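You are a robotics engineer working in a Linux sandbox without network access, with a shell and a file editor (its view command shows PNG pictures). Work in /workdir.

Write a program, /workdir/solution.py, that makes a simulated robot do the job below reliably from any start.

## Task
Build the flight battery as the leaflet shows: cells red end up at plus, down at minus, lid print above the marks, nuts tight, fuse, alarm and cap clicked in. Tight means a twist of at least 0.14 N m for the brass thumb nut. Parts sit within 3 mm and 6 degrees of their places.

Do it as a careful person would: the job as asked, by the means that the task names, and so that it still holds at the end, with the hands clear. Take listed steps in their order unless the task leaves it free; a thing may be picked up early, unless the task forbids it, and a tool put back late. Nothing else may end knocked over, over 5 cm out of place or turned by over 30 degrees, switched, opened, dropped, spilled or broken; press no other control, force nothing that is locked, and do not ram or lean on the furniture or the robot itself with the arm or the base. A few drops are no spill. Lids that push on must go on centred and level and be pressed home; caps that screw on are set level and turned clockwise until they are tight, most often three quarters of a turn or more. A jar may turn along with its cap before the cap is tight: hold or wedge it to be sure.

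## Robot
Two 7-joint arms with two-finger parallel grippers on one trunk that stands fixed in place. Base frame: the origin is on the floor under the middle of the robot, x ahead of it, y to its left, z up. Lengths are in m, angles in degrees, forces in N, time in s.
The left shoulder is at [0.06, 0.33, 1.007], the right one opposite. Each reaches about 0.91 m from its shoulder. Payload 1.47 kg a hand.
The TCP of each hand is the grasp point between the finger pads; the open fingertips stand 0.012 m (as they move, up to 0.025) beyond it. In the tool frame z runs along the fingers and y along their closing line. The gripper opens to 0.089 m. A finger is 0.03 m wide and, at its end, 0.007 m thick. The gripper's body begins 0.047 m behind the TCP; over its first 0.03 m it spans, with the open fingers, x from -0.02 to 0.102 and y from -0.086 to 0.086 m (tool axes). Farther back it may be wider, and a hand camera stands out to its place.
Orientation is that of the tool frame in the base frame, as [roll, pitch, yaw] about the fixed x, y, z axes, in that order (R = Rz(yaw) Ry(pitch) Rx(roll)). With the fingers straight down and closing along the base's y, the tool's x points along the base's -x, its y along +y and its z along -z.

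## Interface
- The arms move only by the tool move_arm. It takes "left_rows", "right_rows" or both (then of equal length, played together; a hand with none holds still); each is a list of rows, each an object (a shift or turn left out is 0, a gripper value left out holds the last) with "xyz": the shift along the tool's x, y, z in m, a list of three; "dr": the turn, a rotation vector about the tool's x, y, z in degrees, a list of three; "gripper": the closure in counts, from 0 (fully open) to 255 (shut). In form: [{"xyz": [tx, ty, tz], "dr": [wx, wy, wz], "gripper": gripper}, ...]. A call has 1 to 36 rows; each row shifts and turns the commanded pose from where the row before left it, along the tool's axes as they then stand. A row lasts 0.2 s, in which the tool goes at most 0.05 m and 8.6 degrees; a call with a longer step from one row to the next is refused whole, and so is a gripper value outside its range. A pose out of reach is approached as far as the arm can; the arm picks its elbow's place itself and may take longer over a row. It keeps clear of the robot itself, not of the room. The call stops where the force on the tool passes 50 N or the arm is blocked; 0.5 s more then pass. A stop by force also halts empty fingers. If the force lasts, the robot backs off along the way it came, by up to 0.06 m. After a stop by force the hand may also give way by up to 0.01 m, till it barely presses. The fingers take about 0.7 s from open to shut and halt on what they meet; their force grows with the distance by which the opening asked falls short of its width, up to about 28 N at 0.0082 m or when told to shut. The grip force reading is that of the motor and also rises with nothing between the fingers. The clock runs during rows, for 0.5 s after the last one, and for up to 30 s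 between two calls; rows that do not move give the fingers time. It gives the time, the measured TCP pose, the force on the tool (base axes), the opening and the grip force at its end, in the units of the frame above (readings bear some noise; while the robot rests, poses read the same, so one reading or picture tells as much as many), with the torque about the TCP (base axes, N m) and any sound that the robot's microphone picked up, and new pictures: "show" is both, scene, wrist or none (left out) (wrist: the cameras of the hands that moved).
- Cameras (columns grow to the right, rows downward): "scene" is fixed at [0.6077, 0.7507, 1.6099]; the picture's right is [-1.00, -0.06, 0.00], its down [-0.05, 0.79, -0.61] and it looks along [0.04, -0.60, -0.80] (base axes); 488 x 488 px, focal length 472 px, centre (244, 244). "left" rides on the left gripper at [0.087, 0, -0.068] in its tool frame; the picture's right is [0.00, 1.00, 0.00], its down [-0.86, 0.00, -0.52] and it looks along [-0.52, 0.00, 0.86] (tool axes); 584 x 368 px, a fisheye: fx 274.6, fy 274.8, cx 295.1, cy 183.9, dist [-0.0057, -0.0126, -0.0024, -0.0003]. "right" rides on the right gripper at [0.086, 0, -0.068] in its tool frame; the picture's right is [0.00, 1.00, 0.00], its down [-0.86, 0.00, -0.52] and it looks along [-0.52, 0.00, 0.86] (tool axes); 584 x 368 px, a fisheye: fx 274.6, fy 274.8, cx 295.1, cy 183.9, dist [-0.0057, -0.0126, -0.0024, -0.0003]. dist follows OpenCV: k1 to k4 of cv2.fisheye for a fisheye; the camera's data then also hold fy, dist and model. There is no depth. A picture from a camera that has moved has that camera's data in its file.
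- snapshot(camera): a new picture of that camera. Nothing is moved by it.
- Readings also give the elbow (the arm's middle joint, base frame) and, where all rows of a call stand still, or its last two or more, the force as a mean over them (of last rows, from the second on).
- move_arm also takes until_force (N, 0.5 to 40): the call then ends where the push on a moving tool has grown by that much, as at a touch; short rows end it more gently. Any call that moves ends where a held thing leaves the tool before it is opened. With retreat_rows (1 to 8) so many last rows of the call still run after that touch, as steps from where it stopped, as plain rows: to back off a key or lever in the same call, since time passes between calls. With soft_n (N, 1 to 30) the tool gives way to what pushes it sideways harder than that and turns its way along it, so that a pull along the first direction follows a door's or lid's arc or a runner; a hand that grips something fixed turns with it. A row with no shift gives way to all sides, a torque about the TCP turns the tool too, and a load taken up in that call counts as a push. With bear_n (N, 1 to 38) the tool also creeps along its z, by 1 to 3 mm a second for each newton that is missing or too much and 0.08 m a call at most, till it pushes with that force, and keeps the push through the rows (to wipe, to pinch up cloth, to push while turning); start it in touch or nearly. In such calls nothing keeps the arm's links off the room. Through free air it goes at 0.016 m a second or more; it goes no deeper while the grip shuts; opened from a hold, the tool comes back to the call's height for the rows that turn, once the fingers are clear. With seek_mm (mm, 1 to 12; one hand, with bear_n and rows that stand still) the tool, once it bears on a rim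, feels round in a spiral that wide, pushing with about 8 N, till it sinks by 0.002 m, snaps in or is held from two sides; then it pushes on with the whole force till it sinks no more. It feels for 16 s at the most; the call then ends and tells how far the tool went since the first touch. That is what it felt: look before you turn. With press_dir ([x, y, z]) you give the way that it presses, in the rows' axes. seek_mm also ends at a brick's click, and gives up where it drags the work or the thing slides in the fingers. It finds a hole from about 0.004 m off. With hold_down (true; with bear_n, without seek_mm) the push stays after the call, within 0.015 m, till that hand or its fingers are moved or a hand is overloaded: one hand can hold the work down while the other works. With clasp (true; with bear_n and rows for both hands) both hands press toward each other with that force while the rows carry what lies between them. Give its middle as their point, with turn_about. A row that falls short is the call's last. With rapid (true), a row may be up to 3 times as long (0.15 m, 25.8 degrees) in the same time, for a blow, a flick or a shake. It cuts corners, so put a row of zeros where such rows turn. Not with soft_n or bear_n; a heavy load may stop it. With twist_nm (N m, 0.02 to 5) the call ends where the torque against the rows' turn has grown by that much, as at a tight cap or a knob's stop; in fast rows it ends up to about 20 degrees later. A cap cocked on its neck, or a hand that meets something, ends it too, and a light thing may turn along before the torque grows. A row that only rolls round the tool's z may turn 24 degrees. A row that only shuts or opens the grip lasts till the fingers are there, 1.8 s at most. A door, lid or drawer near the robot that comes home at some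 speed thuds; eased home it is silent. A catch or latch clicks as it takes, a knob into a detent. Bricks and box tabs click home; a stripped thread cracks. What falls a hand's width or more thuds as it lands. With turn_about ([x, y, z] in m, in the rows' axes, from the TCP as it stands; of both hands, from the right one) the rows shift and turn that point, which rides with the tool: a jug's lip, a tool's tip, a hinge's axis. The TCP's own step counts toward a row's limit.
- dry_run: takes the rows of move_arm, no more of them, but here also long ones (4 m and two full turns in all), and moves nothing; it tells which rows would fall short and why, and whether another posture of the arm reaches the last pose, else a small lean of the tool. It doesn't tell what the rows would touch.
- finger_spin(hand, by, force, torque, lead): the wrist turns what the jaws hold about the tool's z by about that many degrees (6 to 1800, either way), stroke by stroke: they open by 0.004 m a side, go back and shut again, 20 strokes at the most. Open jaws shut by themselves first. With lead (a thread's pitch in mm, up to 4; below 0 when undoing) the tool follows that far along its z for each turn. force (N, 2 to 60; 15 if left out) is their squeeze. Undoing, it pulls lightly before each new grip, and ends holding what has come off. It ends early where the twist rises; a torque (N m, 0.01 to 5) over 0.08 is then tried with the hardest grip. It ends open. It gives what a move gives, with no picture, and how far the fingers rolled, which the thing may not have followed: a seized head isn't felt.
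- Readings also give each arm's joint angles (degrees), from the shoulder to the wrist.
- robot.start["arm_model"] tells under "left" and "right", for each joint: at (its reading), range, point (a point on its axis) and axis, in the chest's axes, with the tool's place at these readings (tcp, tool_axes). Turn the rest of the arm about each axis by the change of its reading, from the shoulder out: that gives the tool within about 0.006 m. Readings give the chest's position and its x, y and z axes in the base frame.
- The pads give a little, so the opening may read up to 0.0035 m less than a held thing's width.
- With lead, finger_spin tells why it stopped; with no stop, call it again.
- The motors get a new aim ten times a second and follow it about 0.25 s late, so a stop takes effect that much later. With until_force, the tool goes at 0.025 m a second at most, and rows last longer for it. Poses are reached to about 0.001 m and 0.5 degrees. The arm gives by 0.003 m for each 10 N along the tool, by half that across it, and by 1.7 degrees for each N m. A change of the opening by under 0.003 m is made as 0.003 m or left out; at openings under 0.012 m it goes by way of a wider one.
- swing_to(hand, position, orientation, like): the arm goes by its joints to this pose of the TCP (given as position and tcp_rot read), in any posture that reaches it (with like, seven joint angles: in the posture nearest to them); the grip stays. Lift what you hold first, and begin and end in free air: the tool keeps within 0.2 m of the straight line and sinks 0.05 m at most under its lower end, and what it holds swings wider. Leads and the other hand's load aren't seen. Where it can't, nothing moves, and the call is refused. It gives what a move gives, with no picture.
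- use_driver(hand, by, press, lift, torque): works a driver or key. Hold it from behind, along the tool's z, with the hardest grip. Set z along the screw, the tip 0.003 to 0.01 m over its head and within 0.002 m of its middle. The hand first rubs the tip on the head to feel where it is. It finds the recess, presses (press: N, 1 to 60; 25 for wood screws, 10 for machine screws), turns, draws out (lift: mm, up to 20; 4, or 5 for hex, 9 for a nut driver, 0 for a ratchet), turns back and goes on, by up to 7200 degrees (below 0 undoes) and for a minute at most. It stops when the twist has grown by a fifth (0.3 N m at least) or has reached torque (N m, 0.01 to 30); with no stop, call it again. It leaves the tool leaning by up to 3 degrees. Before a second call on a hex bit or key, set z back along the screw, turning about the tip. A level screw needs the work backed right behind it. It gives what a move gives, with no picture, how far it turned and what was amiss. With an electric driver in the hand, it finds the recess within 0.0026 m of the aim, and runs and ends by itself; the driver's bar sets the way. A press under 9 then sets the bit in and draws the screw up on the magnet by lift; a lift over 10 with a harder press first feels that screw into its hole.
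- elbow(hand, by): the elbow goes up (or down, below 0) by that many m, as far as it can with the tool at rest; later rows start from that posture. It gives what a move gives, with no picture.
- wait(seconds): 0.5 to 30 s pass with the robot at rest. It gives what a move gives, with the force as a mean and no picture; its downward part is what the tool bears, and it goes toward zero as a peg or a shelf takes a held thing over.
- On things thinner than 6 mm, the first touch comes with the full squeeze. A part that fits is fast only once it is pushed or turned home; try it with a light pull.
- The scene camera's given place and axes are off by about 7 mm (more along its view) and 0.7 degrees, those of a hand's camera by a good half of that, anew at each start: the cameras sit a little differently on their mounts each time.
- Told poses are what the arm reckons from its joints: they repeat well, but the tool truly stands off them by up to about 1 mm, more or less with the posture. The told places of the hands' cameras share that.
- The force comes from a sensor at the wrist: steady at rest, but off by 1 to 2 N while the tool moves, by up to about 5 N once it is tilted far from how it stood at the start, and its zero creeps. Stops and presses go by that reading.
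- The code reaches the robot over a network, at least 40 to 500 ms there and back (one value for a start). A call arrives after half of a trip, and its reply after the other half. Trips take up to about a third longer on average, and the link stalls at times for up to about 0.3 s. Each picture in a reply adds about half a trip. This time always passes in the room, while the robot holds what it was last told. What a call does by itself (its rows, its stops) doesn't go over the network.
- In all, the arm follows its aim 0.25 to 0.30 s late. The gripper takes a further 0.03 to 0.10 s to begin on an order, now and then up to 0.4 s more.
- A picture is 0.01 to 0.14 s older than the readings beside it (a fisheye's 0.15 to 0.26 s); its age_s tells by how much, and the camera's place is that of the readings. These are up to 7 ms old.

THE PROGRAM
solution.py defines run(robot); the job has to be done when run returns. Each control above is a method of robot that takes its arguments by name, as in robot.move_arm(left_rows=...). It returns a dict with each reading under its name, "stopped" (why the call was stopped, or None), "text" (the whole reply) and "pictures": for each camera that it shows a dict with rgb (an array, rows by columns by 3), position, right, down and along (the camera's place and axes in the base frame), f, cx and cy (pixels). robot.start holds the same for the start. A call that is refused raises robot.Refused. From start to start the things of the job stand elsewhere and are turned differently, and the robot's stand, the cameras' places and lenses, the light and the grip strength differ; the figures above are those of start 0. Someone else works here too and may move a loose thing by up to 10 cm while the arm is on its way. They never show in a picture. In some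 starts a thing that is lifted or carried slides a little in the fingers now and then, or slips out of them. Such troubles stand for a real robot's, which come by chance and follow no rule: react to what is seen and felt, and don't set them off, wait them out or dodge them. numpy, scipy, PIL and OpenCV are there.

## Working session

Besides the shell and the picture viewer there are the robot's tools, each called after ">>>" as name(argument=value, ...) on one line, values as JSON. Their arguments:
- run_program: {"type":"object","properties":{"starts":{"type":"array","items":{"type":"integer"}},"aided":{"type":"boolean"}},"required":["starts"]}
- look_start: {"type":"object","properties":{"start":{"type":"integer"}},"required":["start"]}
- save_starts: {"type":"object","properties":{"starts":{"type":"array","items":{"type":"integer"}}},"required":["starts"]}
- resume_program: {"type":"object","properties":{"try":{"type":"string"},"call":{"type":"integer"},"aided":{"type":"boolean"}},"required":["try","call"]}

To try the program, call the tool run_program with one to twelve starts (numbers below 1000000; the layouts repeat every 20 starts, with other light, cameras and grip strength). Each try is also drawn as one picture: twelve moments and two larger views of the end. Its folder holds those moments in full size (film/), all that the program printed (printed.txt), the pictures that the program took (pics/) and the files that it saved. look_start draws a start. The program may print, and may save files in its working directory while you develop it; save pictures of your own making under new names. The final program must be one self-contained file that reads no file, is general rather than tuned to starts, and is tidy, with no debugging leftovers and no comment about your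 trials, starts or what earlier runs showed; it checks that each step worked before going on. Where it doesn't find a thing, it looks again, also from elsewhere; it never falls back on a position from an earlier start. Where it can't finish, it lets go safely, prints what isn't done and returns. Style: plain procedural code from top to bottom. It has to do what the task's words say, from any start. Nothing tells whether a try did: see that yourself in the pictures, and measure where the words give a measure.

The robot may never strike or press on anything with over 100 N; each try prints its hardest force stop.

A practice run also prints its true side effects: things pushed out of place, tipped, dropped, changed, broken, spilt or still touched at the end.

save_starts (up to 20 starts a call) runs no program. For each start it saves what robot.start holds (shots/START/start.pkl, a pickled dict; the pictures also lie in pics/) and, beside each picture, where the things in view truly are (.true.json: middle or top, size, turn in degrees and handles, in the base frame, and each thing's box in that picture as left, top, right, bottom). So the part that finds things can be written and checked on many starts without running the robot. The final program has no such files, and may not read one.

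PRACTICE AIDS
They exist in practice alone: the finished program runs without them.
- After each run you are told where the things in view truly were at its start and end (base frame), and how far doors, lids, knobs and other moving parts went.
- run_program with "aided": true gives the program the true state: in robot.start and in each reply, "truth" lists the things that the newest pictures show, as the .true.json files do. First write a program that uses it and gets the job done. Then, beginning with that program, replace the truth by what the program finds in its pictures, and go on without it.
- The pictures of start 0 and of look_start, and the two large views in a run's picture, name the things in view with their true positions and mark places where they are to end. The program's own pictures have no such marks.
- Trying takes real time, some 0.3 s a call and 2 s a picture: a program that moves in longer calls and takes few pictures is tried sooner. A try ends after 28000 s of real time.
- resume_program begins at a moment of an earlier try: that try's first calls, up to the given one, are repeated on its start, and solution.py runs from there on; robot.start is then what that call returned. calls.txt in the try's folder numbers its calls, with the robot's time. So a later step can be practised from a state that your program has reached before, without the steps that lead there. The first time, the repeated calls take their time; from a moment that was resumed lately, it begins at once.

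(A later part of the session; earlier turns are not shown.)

View /workdir/dev/a.png

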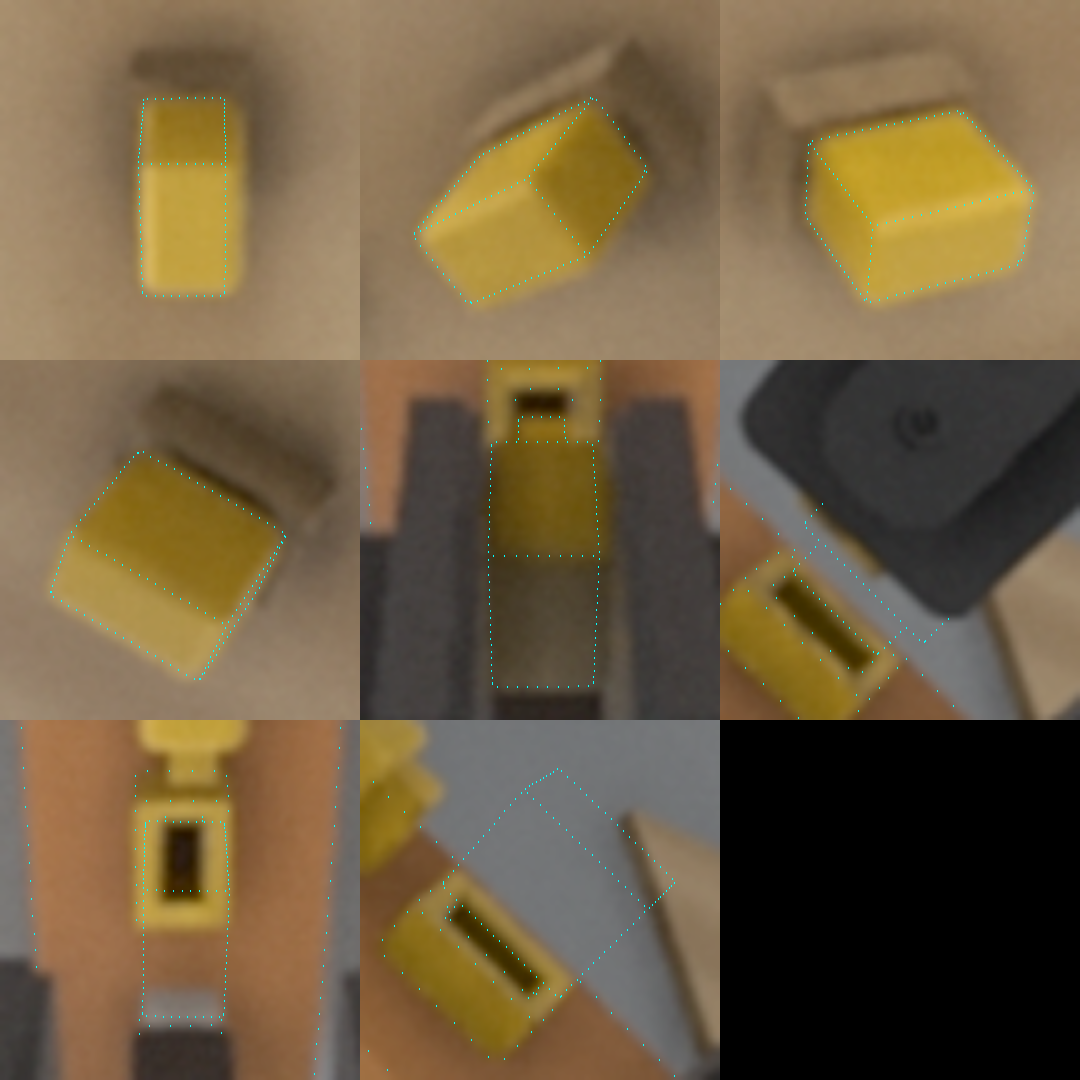

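```bash
cd /workdir/dev; ls; wc -l src/*.py
```

```text
__pycache__
a.png
att.py
att2.py
att3.py
b.png
b.sh
brief.sh
build.sh
c.png
c.sh
cache
cal6.pkl
colours.pkl
d.png
d1.py
d2.py
d3.py
d4.py
dbg.py
dims.py
drop.sh
drops.py
e1.py
ed.py
f0.txt
f0_old.txt
f1.txt
fake.py
fcal.pkl
finger.py
fitdims.py
full.sh
k.sh
kin.py
lib.py
off.py
prog.py
res.sh
res2.sh
sb.sh
sheet.py
sheet0.png
sheet1.png
sheet2.png
sheet3.png
sheet4.png
show.py
src
src_020
src_021
src_025
src_028
src_033
sw.py
t1.py
t10.py
t11.py
t12.py
t13.py
t14.py
t15.py
t16.py
t17.py
t18.py
t19.py
t2.py
t20.py
t21.py
t22.py
t23.py
t24.py
t25.py
t26.py
t27.py
t28.py
t29.py
t3.py
t30.py
t31.py
t32.py
t33.py
t34.py
t35.py
t36.py
t37.py
t38.py
t39.py
t4.py
t40.py
t41.py
t42.py
t43.py
t44.py
t45.py
t46.py
t47.py
t48.py
t49.py
t5.py
t50.py
t51.py
t6.py
t7.py
t8.py
t9.py
trace.txt
x1.py
x2.py
x3.py
x4.py
zb.py
   250 src/a_geometry.py
   149 src/b_shapes.py
   527 src/c_vision.py
   331 src/d_motion.py
   298 src/e_grasps.py
   452 src/f_handling.py
   497 src/g_task.py
  2504 total
```

```bash
cd /workdir/dev; cat src/a_geometry.py src/b_shapes.py
```

```text
"""Builds the flight battery: finds each part with the hand cameras, then fits it."""
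from contextlib import suppress
from functools import lru_cache, partial
from itertools import product

import cv2
import numpy as np
from scipy import ndimage
from scipy.spatial.transform import Rotation

MM = 0.001
DEGREE = np.pi / 180
TABLE = 0.740  # its height
FRONT = 0.51   # the least x that is safely on it
X, Y, Z = np.eye(3)
HANDS = ("left", "right")
OTHER = {"left": "right", "right": "left"}

readings = {}  # the robot's latest readings
aims = {}      # each hand's commanded pose, where it is known better than from the readings
holding = {}   # for a hand that holds something: the thing, its pose in the tool frame and the grip
mounts = {}    # each camera's offset from its told place
whites = {}    # how each camera sees the table's grey
things = []    # all that has been found; a part of the pack has its seat under "fitted"
homes = {}     # where a board lay before it was slid
sounds = []    # what has been heard since a part was last taken
shunned = []   # the plans that have been tried in vain on the present part


class Setback(Exception):
    """A step that has not worked."""


def require(outcome, trouble):
    if not outcome:
        raise Setback(trouble)
    return outcome


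# ---------------------------------------------------------------- poses

def unit(v):
    return v / (np.linalg.norm(v, axis=-1, keepdims=True) + 1e-12)


def turn(axis, degrees):
    return cv2.Rodrigues(unit(np.array(axis, float)) * degrees * DEGREE)[0]


def turn_vector(rotation):
    return Rotation.from_matrix(rotation).as_rotvec()


def angle_between(a, b):
    return np.degrees(np.arccos(np.clip(np.dot(unit(a), unit(b)), -1, 1)))


def turn_onto(a, b):
    """The shortest turn that takes direction a onto direction b."""
    axis = np.cross(a, b)
    return turn(axis if np.linalg.norm(axis) > 1e-9 else np.cross(a, X + 0.01 * Y), angle_between(a, b))


def frame(position=(0, 0, 0), rotation=np.eye(3)):
    pose = np.eye(4)
    pose[:3, :3], pose[:3, 3] = rotation, position
    return pose


def inverse(pose):
    return frame(-pose[:3, :3].T @ pose[:3, 3], pose[:3, :3].T)


def carry(pose, points):
    return points @ pose[:3, :3].T + pose[:3, 3]


def shifted(pose, shift):
    return frame(pose[:3, 3] + shift, pose[:3, :3])


def twisted(twists):
    """Poses from twists: a shift and a rotation vector each."""
    flat = np.reshape(twists, (-1, 6))
    poses = np.tile(np.eye(4), (len(flat), 1, 1))
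    poses[:, :3, :3], poses[:, :3, 3] = Rotation.from_rotvec(flat[:, 3:]).as_matrix(), flat[:, :3]
    return poses.reshape(np.shape(twists)[:-1] + (4, 4))


def twist_between(start, end):
    """The twist, in the start's own axes, that leads to the end."""
    step = inverse(start) @ end
    return np.r_[step[:3, 3], turn_vector(step[:3, :3])]


def spread(mm, degrees):
    return np.r_[np.broadcast_to(mm, 3) * MM, np.broadcast_to(degrees, 3) * DEGREE]


# ---------------------------------------------------------------- bodies made of blocks

def box(colour, x, y, z):
    """A block given by its ranges in mm; one number stands for a range about zero."""
    spans = np.array([(-s, s) if np.isscalar(s) else sorted(s) for s in (x, y, z)], float) * MM
    return {"colour": colour, "round": False, "mid": spans.mean(1), "half": np.ptp(spans, axis=1) / 2}


def slab(colour, middle, half, z):
    """A block given by its middle and half sizes in plan."""
    return box(colour, *[(m - h, m + h) for m, h in zip(middle, half)], z)


def rod(colour, x, radius, z):
    """An upright cylinder on the x axis."""
    return {**slab(colour, (x, 0), (radius, radius), z), "round": True}


def mirrored(axis, *blocks):
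    return [{**block, "mid": block["mid"] * flip} for block in blocks for flip in (1, 1 - 2 * axis)]


def distance_to(block, points):
    """Signed distance from points to a block's surface."""
    a, b, c = (np.abs(points[..., k] - block["mid"][k]) - block["half"][k] for k in range(3))
    if block["round"]:
        a = np.hypot(a + block["half"][0], b + block["half"][1]) - block["half"][0]
        b = np.minimum(a, 0)
    outside = np.sqrt(np.maximum(a, 0) ** 2 + np.maximum(b, 0) ** 2 + np.maximum(c, 0) ** 2)
    return outside + np.minimum(np.maximum(np.maximum(a, b), c), 0)


def block_at(blocks, points):
    """Index of the block that fills each point, or -1; a hole cuts the blocks before it."""
    found = np.full(points.shape[:-1], -1)
    for index, block in enumerate(blocks):
        found[distance_to(block, points) < 0] = -1 if block["colour"] == "hole" else index
    return found


def passage(block, eye, rays):
    """How far along the rays a block begins and ends."""
    start, half = (eye - block["mid"]).astype(np.float32), block["half"].astype(np.float32)
    middle, reach = -start[:, None] / rays, half[:, None] / np.abs(rays)
    if not block["round"]:
        return (middle - reach).max(0), (middle + reach).min(0)
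    flat = rays[0] ** 2 + rays[1] ** 2
    nearest = -(start[0] * rays[0] + start[1] * rays[1]) / flat
    miss = (start[0] * rays[1] - start[1] * rays[0]) ** 2 / flat
    chord = np.sqrt(np.maximum(half[0] ** 2 - miss, 0) / flat)
    return np.maximum(middle[2] - reach[2], nearest - chord), np.minimum(middle[2] + reach[2], nearest + chord)


def cast(blocks, eye, rays):
    """The distance to the first surface that each unit ray meets, and that block's index or -1."""
    rays = np.ascontiguousarray(np.where(np.abs(rays) < 1e-7, 1e-7, rays).T, np.float32)
    passages = [passage(block, eye, rays) for block in blocks]
    holes = [(k, *passages[k]) for k, block in enumerate(blocks) if block["colour"] == "hole"]
    depth, found = np.full(rays.shape[1], np.inf, np.float32), np.full(rays.shape[1], -1)
    for index, (block, (enter, leave)) in enumerate(zip(blocks, passages)):
        if block["colour"] != "hole":
            for _, begin, end in 2 * [hole for hole in holes if hole[0] > index]:
                enter = np.where((begin - 0.01 * MM < enter) & (enter < end), end, enter)
            hit = (enter > 0) & (enter < leave - 0.01 * MM) & (enter < depth + 0.01 * MM)
            depth[hit], found[hit] = enter[hit], index
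    return depth, found


def steps_across(half, spacing):
    count = max(1, round(2 * half / spacing))
    return (np.arange(count) + 0.5) / count * 2 - 1


def outwards(radius, spacing):
    angles = np.pi * steps_across(max(np.pi * radius, 4 * spacing), spacing)
    return np.c_[np.cos(angles), np.sin(angles), 0 * angles]


def rim_samples(block, spacing):
    """Rows of (place in block units, normal of one face, normal of the other) along a block's edges."""
    if block["round"]:
        return [(out + end, out, end) for out in outwards(block["half"][0], spacing) for end in (Z, -Z)]
    return [(t * along + a + b, a, b)
            for k, (along, one, other) in enumerate(((X, Y, Z), (Y, Z, X), (Z, X, Y)))
            for t in steps_across(block["half"][k], spacing) for a in (one, -one) for b in (other, -other)]


def edge_samples(blocks, spacing):
    """Points and tangents of the outer edges and colour borders of a body."""
    colours = np.array([block["colour"] for block in blocks] + ["hole"])
    points, tangents = [], []
    for index, block in enumerate(blocks):
        place, one, other = np.array(rim_samples(block, spacing)).transpose(1, 0, 2)
        at = block["mid"] + place * block["half"]
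        around = np.array([block_at(blocks, at + 0.2 * MM * (a * one + b * other))
                           for a in (-1, 1) for b in (-1, 1)])
        filled = (around >= 0).sum(0)
        mixed = ((around >= 0) & (colours[around] != block["colour"])).any(0)
        if block["colour"] == "hole":
            keep = filled == 1
        else:
            keep = (around[0] == index) & ((filled == 1) | (mixed & (filled < 4)))
        points.append(at[keep])
        tangents.append(np.cross(one, other)[keep])
    return np.concatenate(points), np.concatenate(tangents)


def outline_samples(shape, eye):
    """The edge samples of a body, with the flanks of its cylinders as the eye sees them."""
    points, tangents = ([part] for part in shape["edges"])
    for block in shape["blocks"]:
        towards = (eye - block["mid"]) * [1, 1, 0]
        cosine = block["half"][0] / (np.linalg.norm(towards) + 1e-9)
        if block["round"] and block["colour"] != "hole" and cosine < 1 and block["half"][2] > MM:
            heights = steps_across(block["half"][2], shape["spacing"])[:, None] * block["half"][2] * Z
            for side in (-1, 1):
                out = cosine * unit(towards) + side * np.sqrt(1 - cosine ** 2) * np.cross(Z, unit(towards))
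                points.append(block["mid"] + out * block["half"][0] + heights)
                tangents.append(np.tile(Z, (len(heights), 1)))
    return np.concatenate(points), np.concatenate(tangents)


def face_samples(block, spacing):
    """Rows of (place in block units, normal scaled by the area it stands for) on a block's faces."""
    half, rows = block["half"], []
    if block["round"]:
        around, heights = outwards(half[0], spacing), steps_across(half[2], spacing)
        area = 4 * np.pi * half[0] * half[2] / len(around) / len(heights)
        rows += [(out + t * Z, out * area) for out in around for t in heights]
    for i, j, k in [(0, 1, 2)] if block["round"] else [(0, 1, 2), (1, 2, 0), (2, 0, 1)]:
        cells = list(product(steps_across(half[i], spacing), steps_across(half[j], spacing)))
        area, axes = 4 * half[i] * half[j] / len(cells), np.eye(3)
        rows += [(a * axes[i] + b * axes[j] + side * axes[k], side * axes[k] * area)
                 for a, b in cells for side in (-1, 1) if not block["round"] or np.hypot(a, b) < 1]
    return rows


def surface_samples(blocks, spacing):
    """Points, area-scaled normals and colours of a body's outer faces, sorted by colour."""
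    points, normals, colours = [], [], []
    for index, block in sorted(enumerate(blocks), key=lambda item: item[1]["colour"]):
        place, normal = np.array(face_samples(block, spacing)).transpose(1, 0, 2)
        at = block["mid"] + place * block["half"]
        under, over = (block_at(blocks, at + side * 0.1 * MM * unit(normal)) for side in (-1, 1))
        keep = (over < 0) & (under == index)
        points += list(at[keep])
        normals += list(normal[keep])
        colours += [block["colour"]] * keep.sum()
    return np.array(points), np.array(normals), np.array(colours)


# ---------------------------------------------------------------- the parts
# Sizes are in mm. Each part's x runs along the pack, y across it and z up, as it is fitted.
# The base's marks face -y and begin with plus at -x.

WELLS = [-62.5 + 25 * k for k in range(6)]
WINDOWS = (-50, 0, 50)
STUD = 89
SOCKETS = {"fuse": -41.1, "alarm": 0, "cap": 39}
BLOCKS = {
    "base": [box("orange", 99, 21, (0, 18)), *mirrored(X, box("orange", (75, 99), 21, (18, 55))),
             *[rod("hole", x, 10.9, (6, 18)) for x in WELLS], *mirrored(Y, box("hole", 80, (14.4, 18), (7, 55))),
             *mirrored(X, rod("steel", STUD, 2, (55, 106)), rod("steel", STUD, 2.4, (106, 119.5)))],
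    "studs": mirrored(X, rod("steel", STUD, 2.4, (106, 119.5))),
    "cell": [rod("blue", 0, 10.5, (0, 61)), rod("red", 0, 10.5, (61, 69.5)),
             rod("steel", 0, 4.5, (69, 70)), rod("steel", 0, 9, (0, 0.5))],
    "grid": [box("slate", 77, 14, (0, 10)), *mirrored(X, box("slate", (77, 99), 14, (0, 25))),
             *[slab("hole", (x, 0), (21.5, 7.5), (0, 10)) for x in WINDOWS],
             *mirrored(X, rod("hole", STUD, 2.7, (0, 25)))],
    "link": [box("orange", 21, 7, (0, 1.2)), box("red", 9, 2.8, (1.2, 16))],
    "panel": [box("lime", 79, 1.5, (0, 89))],
    "lid": [box("orange", 99, 21, (0, 12)), *mirrored(X, rod("hole", STUD, 2.7, (0, 12))),
            *[slab(colour, (SOCKETS[plug], 0), half, (12, 20)) for plug, outer, rim, slot in
              (("fuse", "black", (15.7, 4), (13, 1)), ("alarm", "white", (12, 5.9), (8.8, 2.4)),
               ("cap", "yellow", (10, 6), (7.3, 3))) for colour, half in ((outer, rim), ("hole", slot))]],
    "nut": [rod("brass", 0, 10, (4.5, 15)), rod("brass", 0, 6.3, (0, 4.5)), rod("hole", 0, 2.6, (0, 15))],
    "fuse": [box("green", 14.5, 4, (0, 20)), *mirrored(X, box("steel", (4.4, 12.5), 0.5, (-7.2, 0)))],
    "alarm": [box("black", 11.8, 6.8, (0, 19.6)), box("white", 8.6, 2, (-6.2, 0)),
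              *mirrored(X, rod("white", 5.8, 4.8, (19.6, 21.4)))],
    "cap": [box("yellow", 9.3, 5, (0, 16)), box("yellow", 6.8, 2.4, (-7, 0))],
    "tray": [box("wood", 125, 145, (0, 8)),
             *[slab(colour, (x, -68), (a - wall, b - wall), (8, 16))
               for x, a, b in ((75, 17.6, 5.4), (0, 11.6, 7.6), (-75, 13.3, 7))
               for colour, wall in (("wood", 0), ("hole", 4.1))]],
    "rack": [box("wood", 110, 145, (0, 8)),
             *[slab(colour, middle, (half, half), (8, 18)) for middle in product((-60, 0, 60), (-110, -45))
               for colour, half in (("wood", 15.6), ("hole", 11.9))],
             *[slab(colour, (0, y), half, (8, 20)) for y in (46.3, 116.3)
               for colour, half in (("wood", (86, 7.4)), ("hole", (80.5, 2.2)))]],
    "leaflet": [box("white", 8, 222, (0, 310))],  # with a margin all round
}
BOARDS = ("tray", "rack")
KEY_COLOURS = {"link": "red"}  # what shows a part from afar, where that isn't its first block
AXES = np.r_[np.eye(3), -np.eye(3)]
# What may point up as a part rests, where that isn't just any axis.
RESTS = {"link": unit(np.array([Z, -Z, (0, 1, -0.28), (0, -1, -0.28)])),
         **dict.fromkeys(("cell", "nut"), np.r_[[Z, -Z], outwards(1, 0.02)])}


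def tip_at(width):
    """How far the fingertips stand beyond the TCP at an opening."""
    return np.sqrt(0.055 ** 2 - (width / 2 - 0.0089) ** 2) - 0.031


def finger_blocks(width):
    pad, tip = width / 2 / MM + 0.15, tip_at(width) / MM
    return mirrored(Y, box("black", (-15.5, 12.2), (pad, pad + 1.6), (tip - 38, tip)),
                    box("black", 15, (pad + 1.6, pad + 6.9), (tip - 39, tip - 1.2)),
                    box("black", 7, (pad + 6.9, pad + 13.8), (tip - 39, tip - 10.3)))


def hand_blocks(width):
    """The gripper with its linkage and camera, in the tool frame."""
    pad, tip = width / 2 / MM, tip_at(width) / MM
    linkage = mirrored(Y, box("black", 17, (pad + 1, pad + 19), (tip - 50, tip - 33)),
                       box("black", 17, (pad / 2, pad + 34), (tip - 62, tip - 44)),
                       box("black", 17, (pad / 4, min(pad + 50, 87)), (-85, tip - 54)))
    return finger_blocks(width) + linkage + [
        box("black", (-24, 30), 54, (-100, -47)), box("black", 40, 54, (-165, -100)),
        box("black", (-63, -30), 30, (-122, -78)), box("black", (30, 90), 18, (-130, -90)),
        box("black", (70, 118), 24, (-102, -56))]


def body_of(blocks, spacing):
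    edges = edge_samples(blocks, spacing)
    middle = (edges[0].min(0) + edges[0].max(0)) / 2
    corners = [block["mid"] + block["half"] * np.array(place) for block in blocks if block["colour"] != "hole"
               for place in ([out + end for out in outwards(1, 0.4) for end in (Z, -Z)] if block["round"]
                             else product((-1, 1), repeat=3))]
    return {"blocks": blocks, "spacing": spacing, "edges": edges, "middle": middle,
            "corners": np.r_[corners, edges[0][::7]],
            "half": np.ptp(edges[0], axis=0) / 2, "radius": np.linalg.norm(edges[0] - middle, axis=1).max()}


@lru_cache(maxsize=None)
def hand_shape(width_mm):
    shape = body_of(hand_blocks(width_mm * MM), 12 * MM)
    return {**shape, "skin": np.r_[shape["corners"], shape["edges"][0]]}


def sphere_directions(count):
    heights = steps_across(1, 2 / count)
    angles, radii = np.arange(count) * np.pi * (3 - np.sqrt(5)), np.sqrt(1 - heights ** 2)
    return np.c_[radii * np.cos(angles), radii * np.sin(angles), heights]


SIGHTS = sphere_directions(120)


@lru_cache(maxsize=None)
def shape_of(kind):
    """A part's blocks and samples, with the area that each sample shows toward each line of sight."""
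    blocks = BLOCKS[kind]
    size = np.sqrt(np.prod(np.sort(2 * blocks[0]["half"])[1:]))
    shape = body_of(blocks, np.clip(size / 30, 1 * MM, 3 * MM))
    points, normals, colours = surface_samples(blocks, min(size / 11, 12 * MM))
    areas = []
    for sight in SIGHTS:
        rays = points - shape["middle"] - sight
        free = cast(blocks, shape["middle"] + sight, unit(rays))[0] > np.linalg.norm(rays, axis=1) - MM
        areas.append(np.maximum(normals @ sight, 0) * free)
    skin = np.r_[surface_samples(blocks, min(size / 8, 8 * MM))[0], edge_samples(blocks, 3 * MM)[0]]
    return {**shape, "points": points.astype(np.float32), "colours": colours, "skin": skin,
            "rests": RESTS.get(kind, AXES),
            "areas": np.array(areas, np.float32) / np.sum(areas, axis=1).mean()}


def new_thing(kind, pose):
    return {"kind": kind, "shape": shape_of(kind), "pose": pose}


def middle_of(thing):
    return carry(thing["pose"], thing["shape"]["middle"])


def is_small(thing):
    return thing["shape"]["radius"] < 0.06


def all_but(*left_out):
    return [thing for thing in things if not any(thing is other for other in left_out)]


def pack_parts():
    return [thing for thing in things if "fitted" in thing]


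def stands_level(kind):
    return kind in (*BOARDS, "base") or kind.startswith("pack")


def over_pack(points):
    """Which points lie over the pack's outline, once it has been begun."""
    found = np.zeros(points.shape[:-1], bool)
    for base in pack_parts():
        if base["kind"] == "base":
            found |= (np.abs(carry(inverse(base["pose"]), points)[..., :2]) < (0.105, 0.028)).all(-1)
    return found
```

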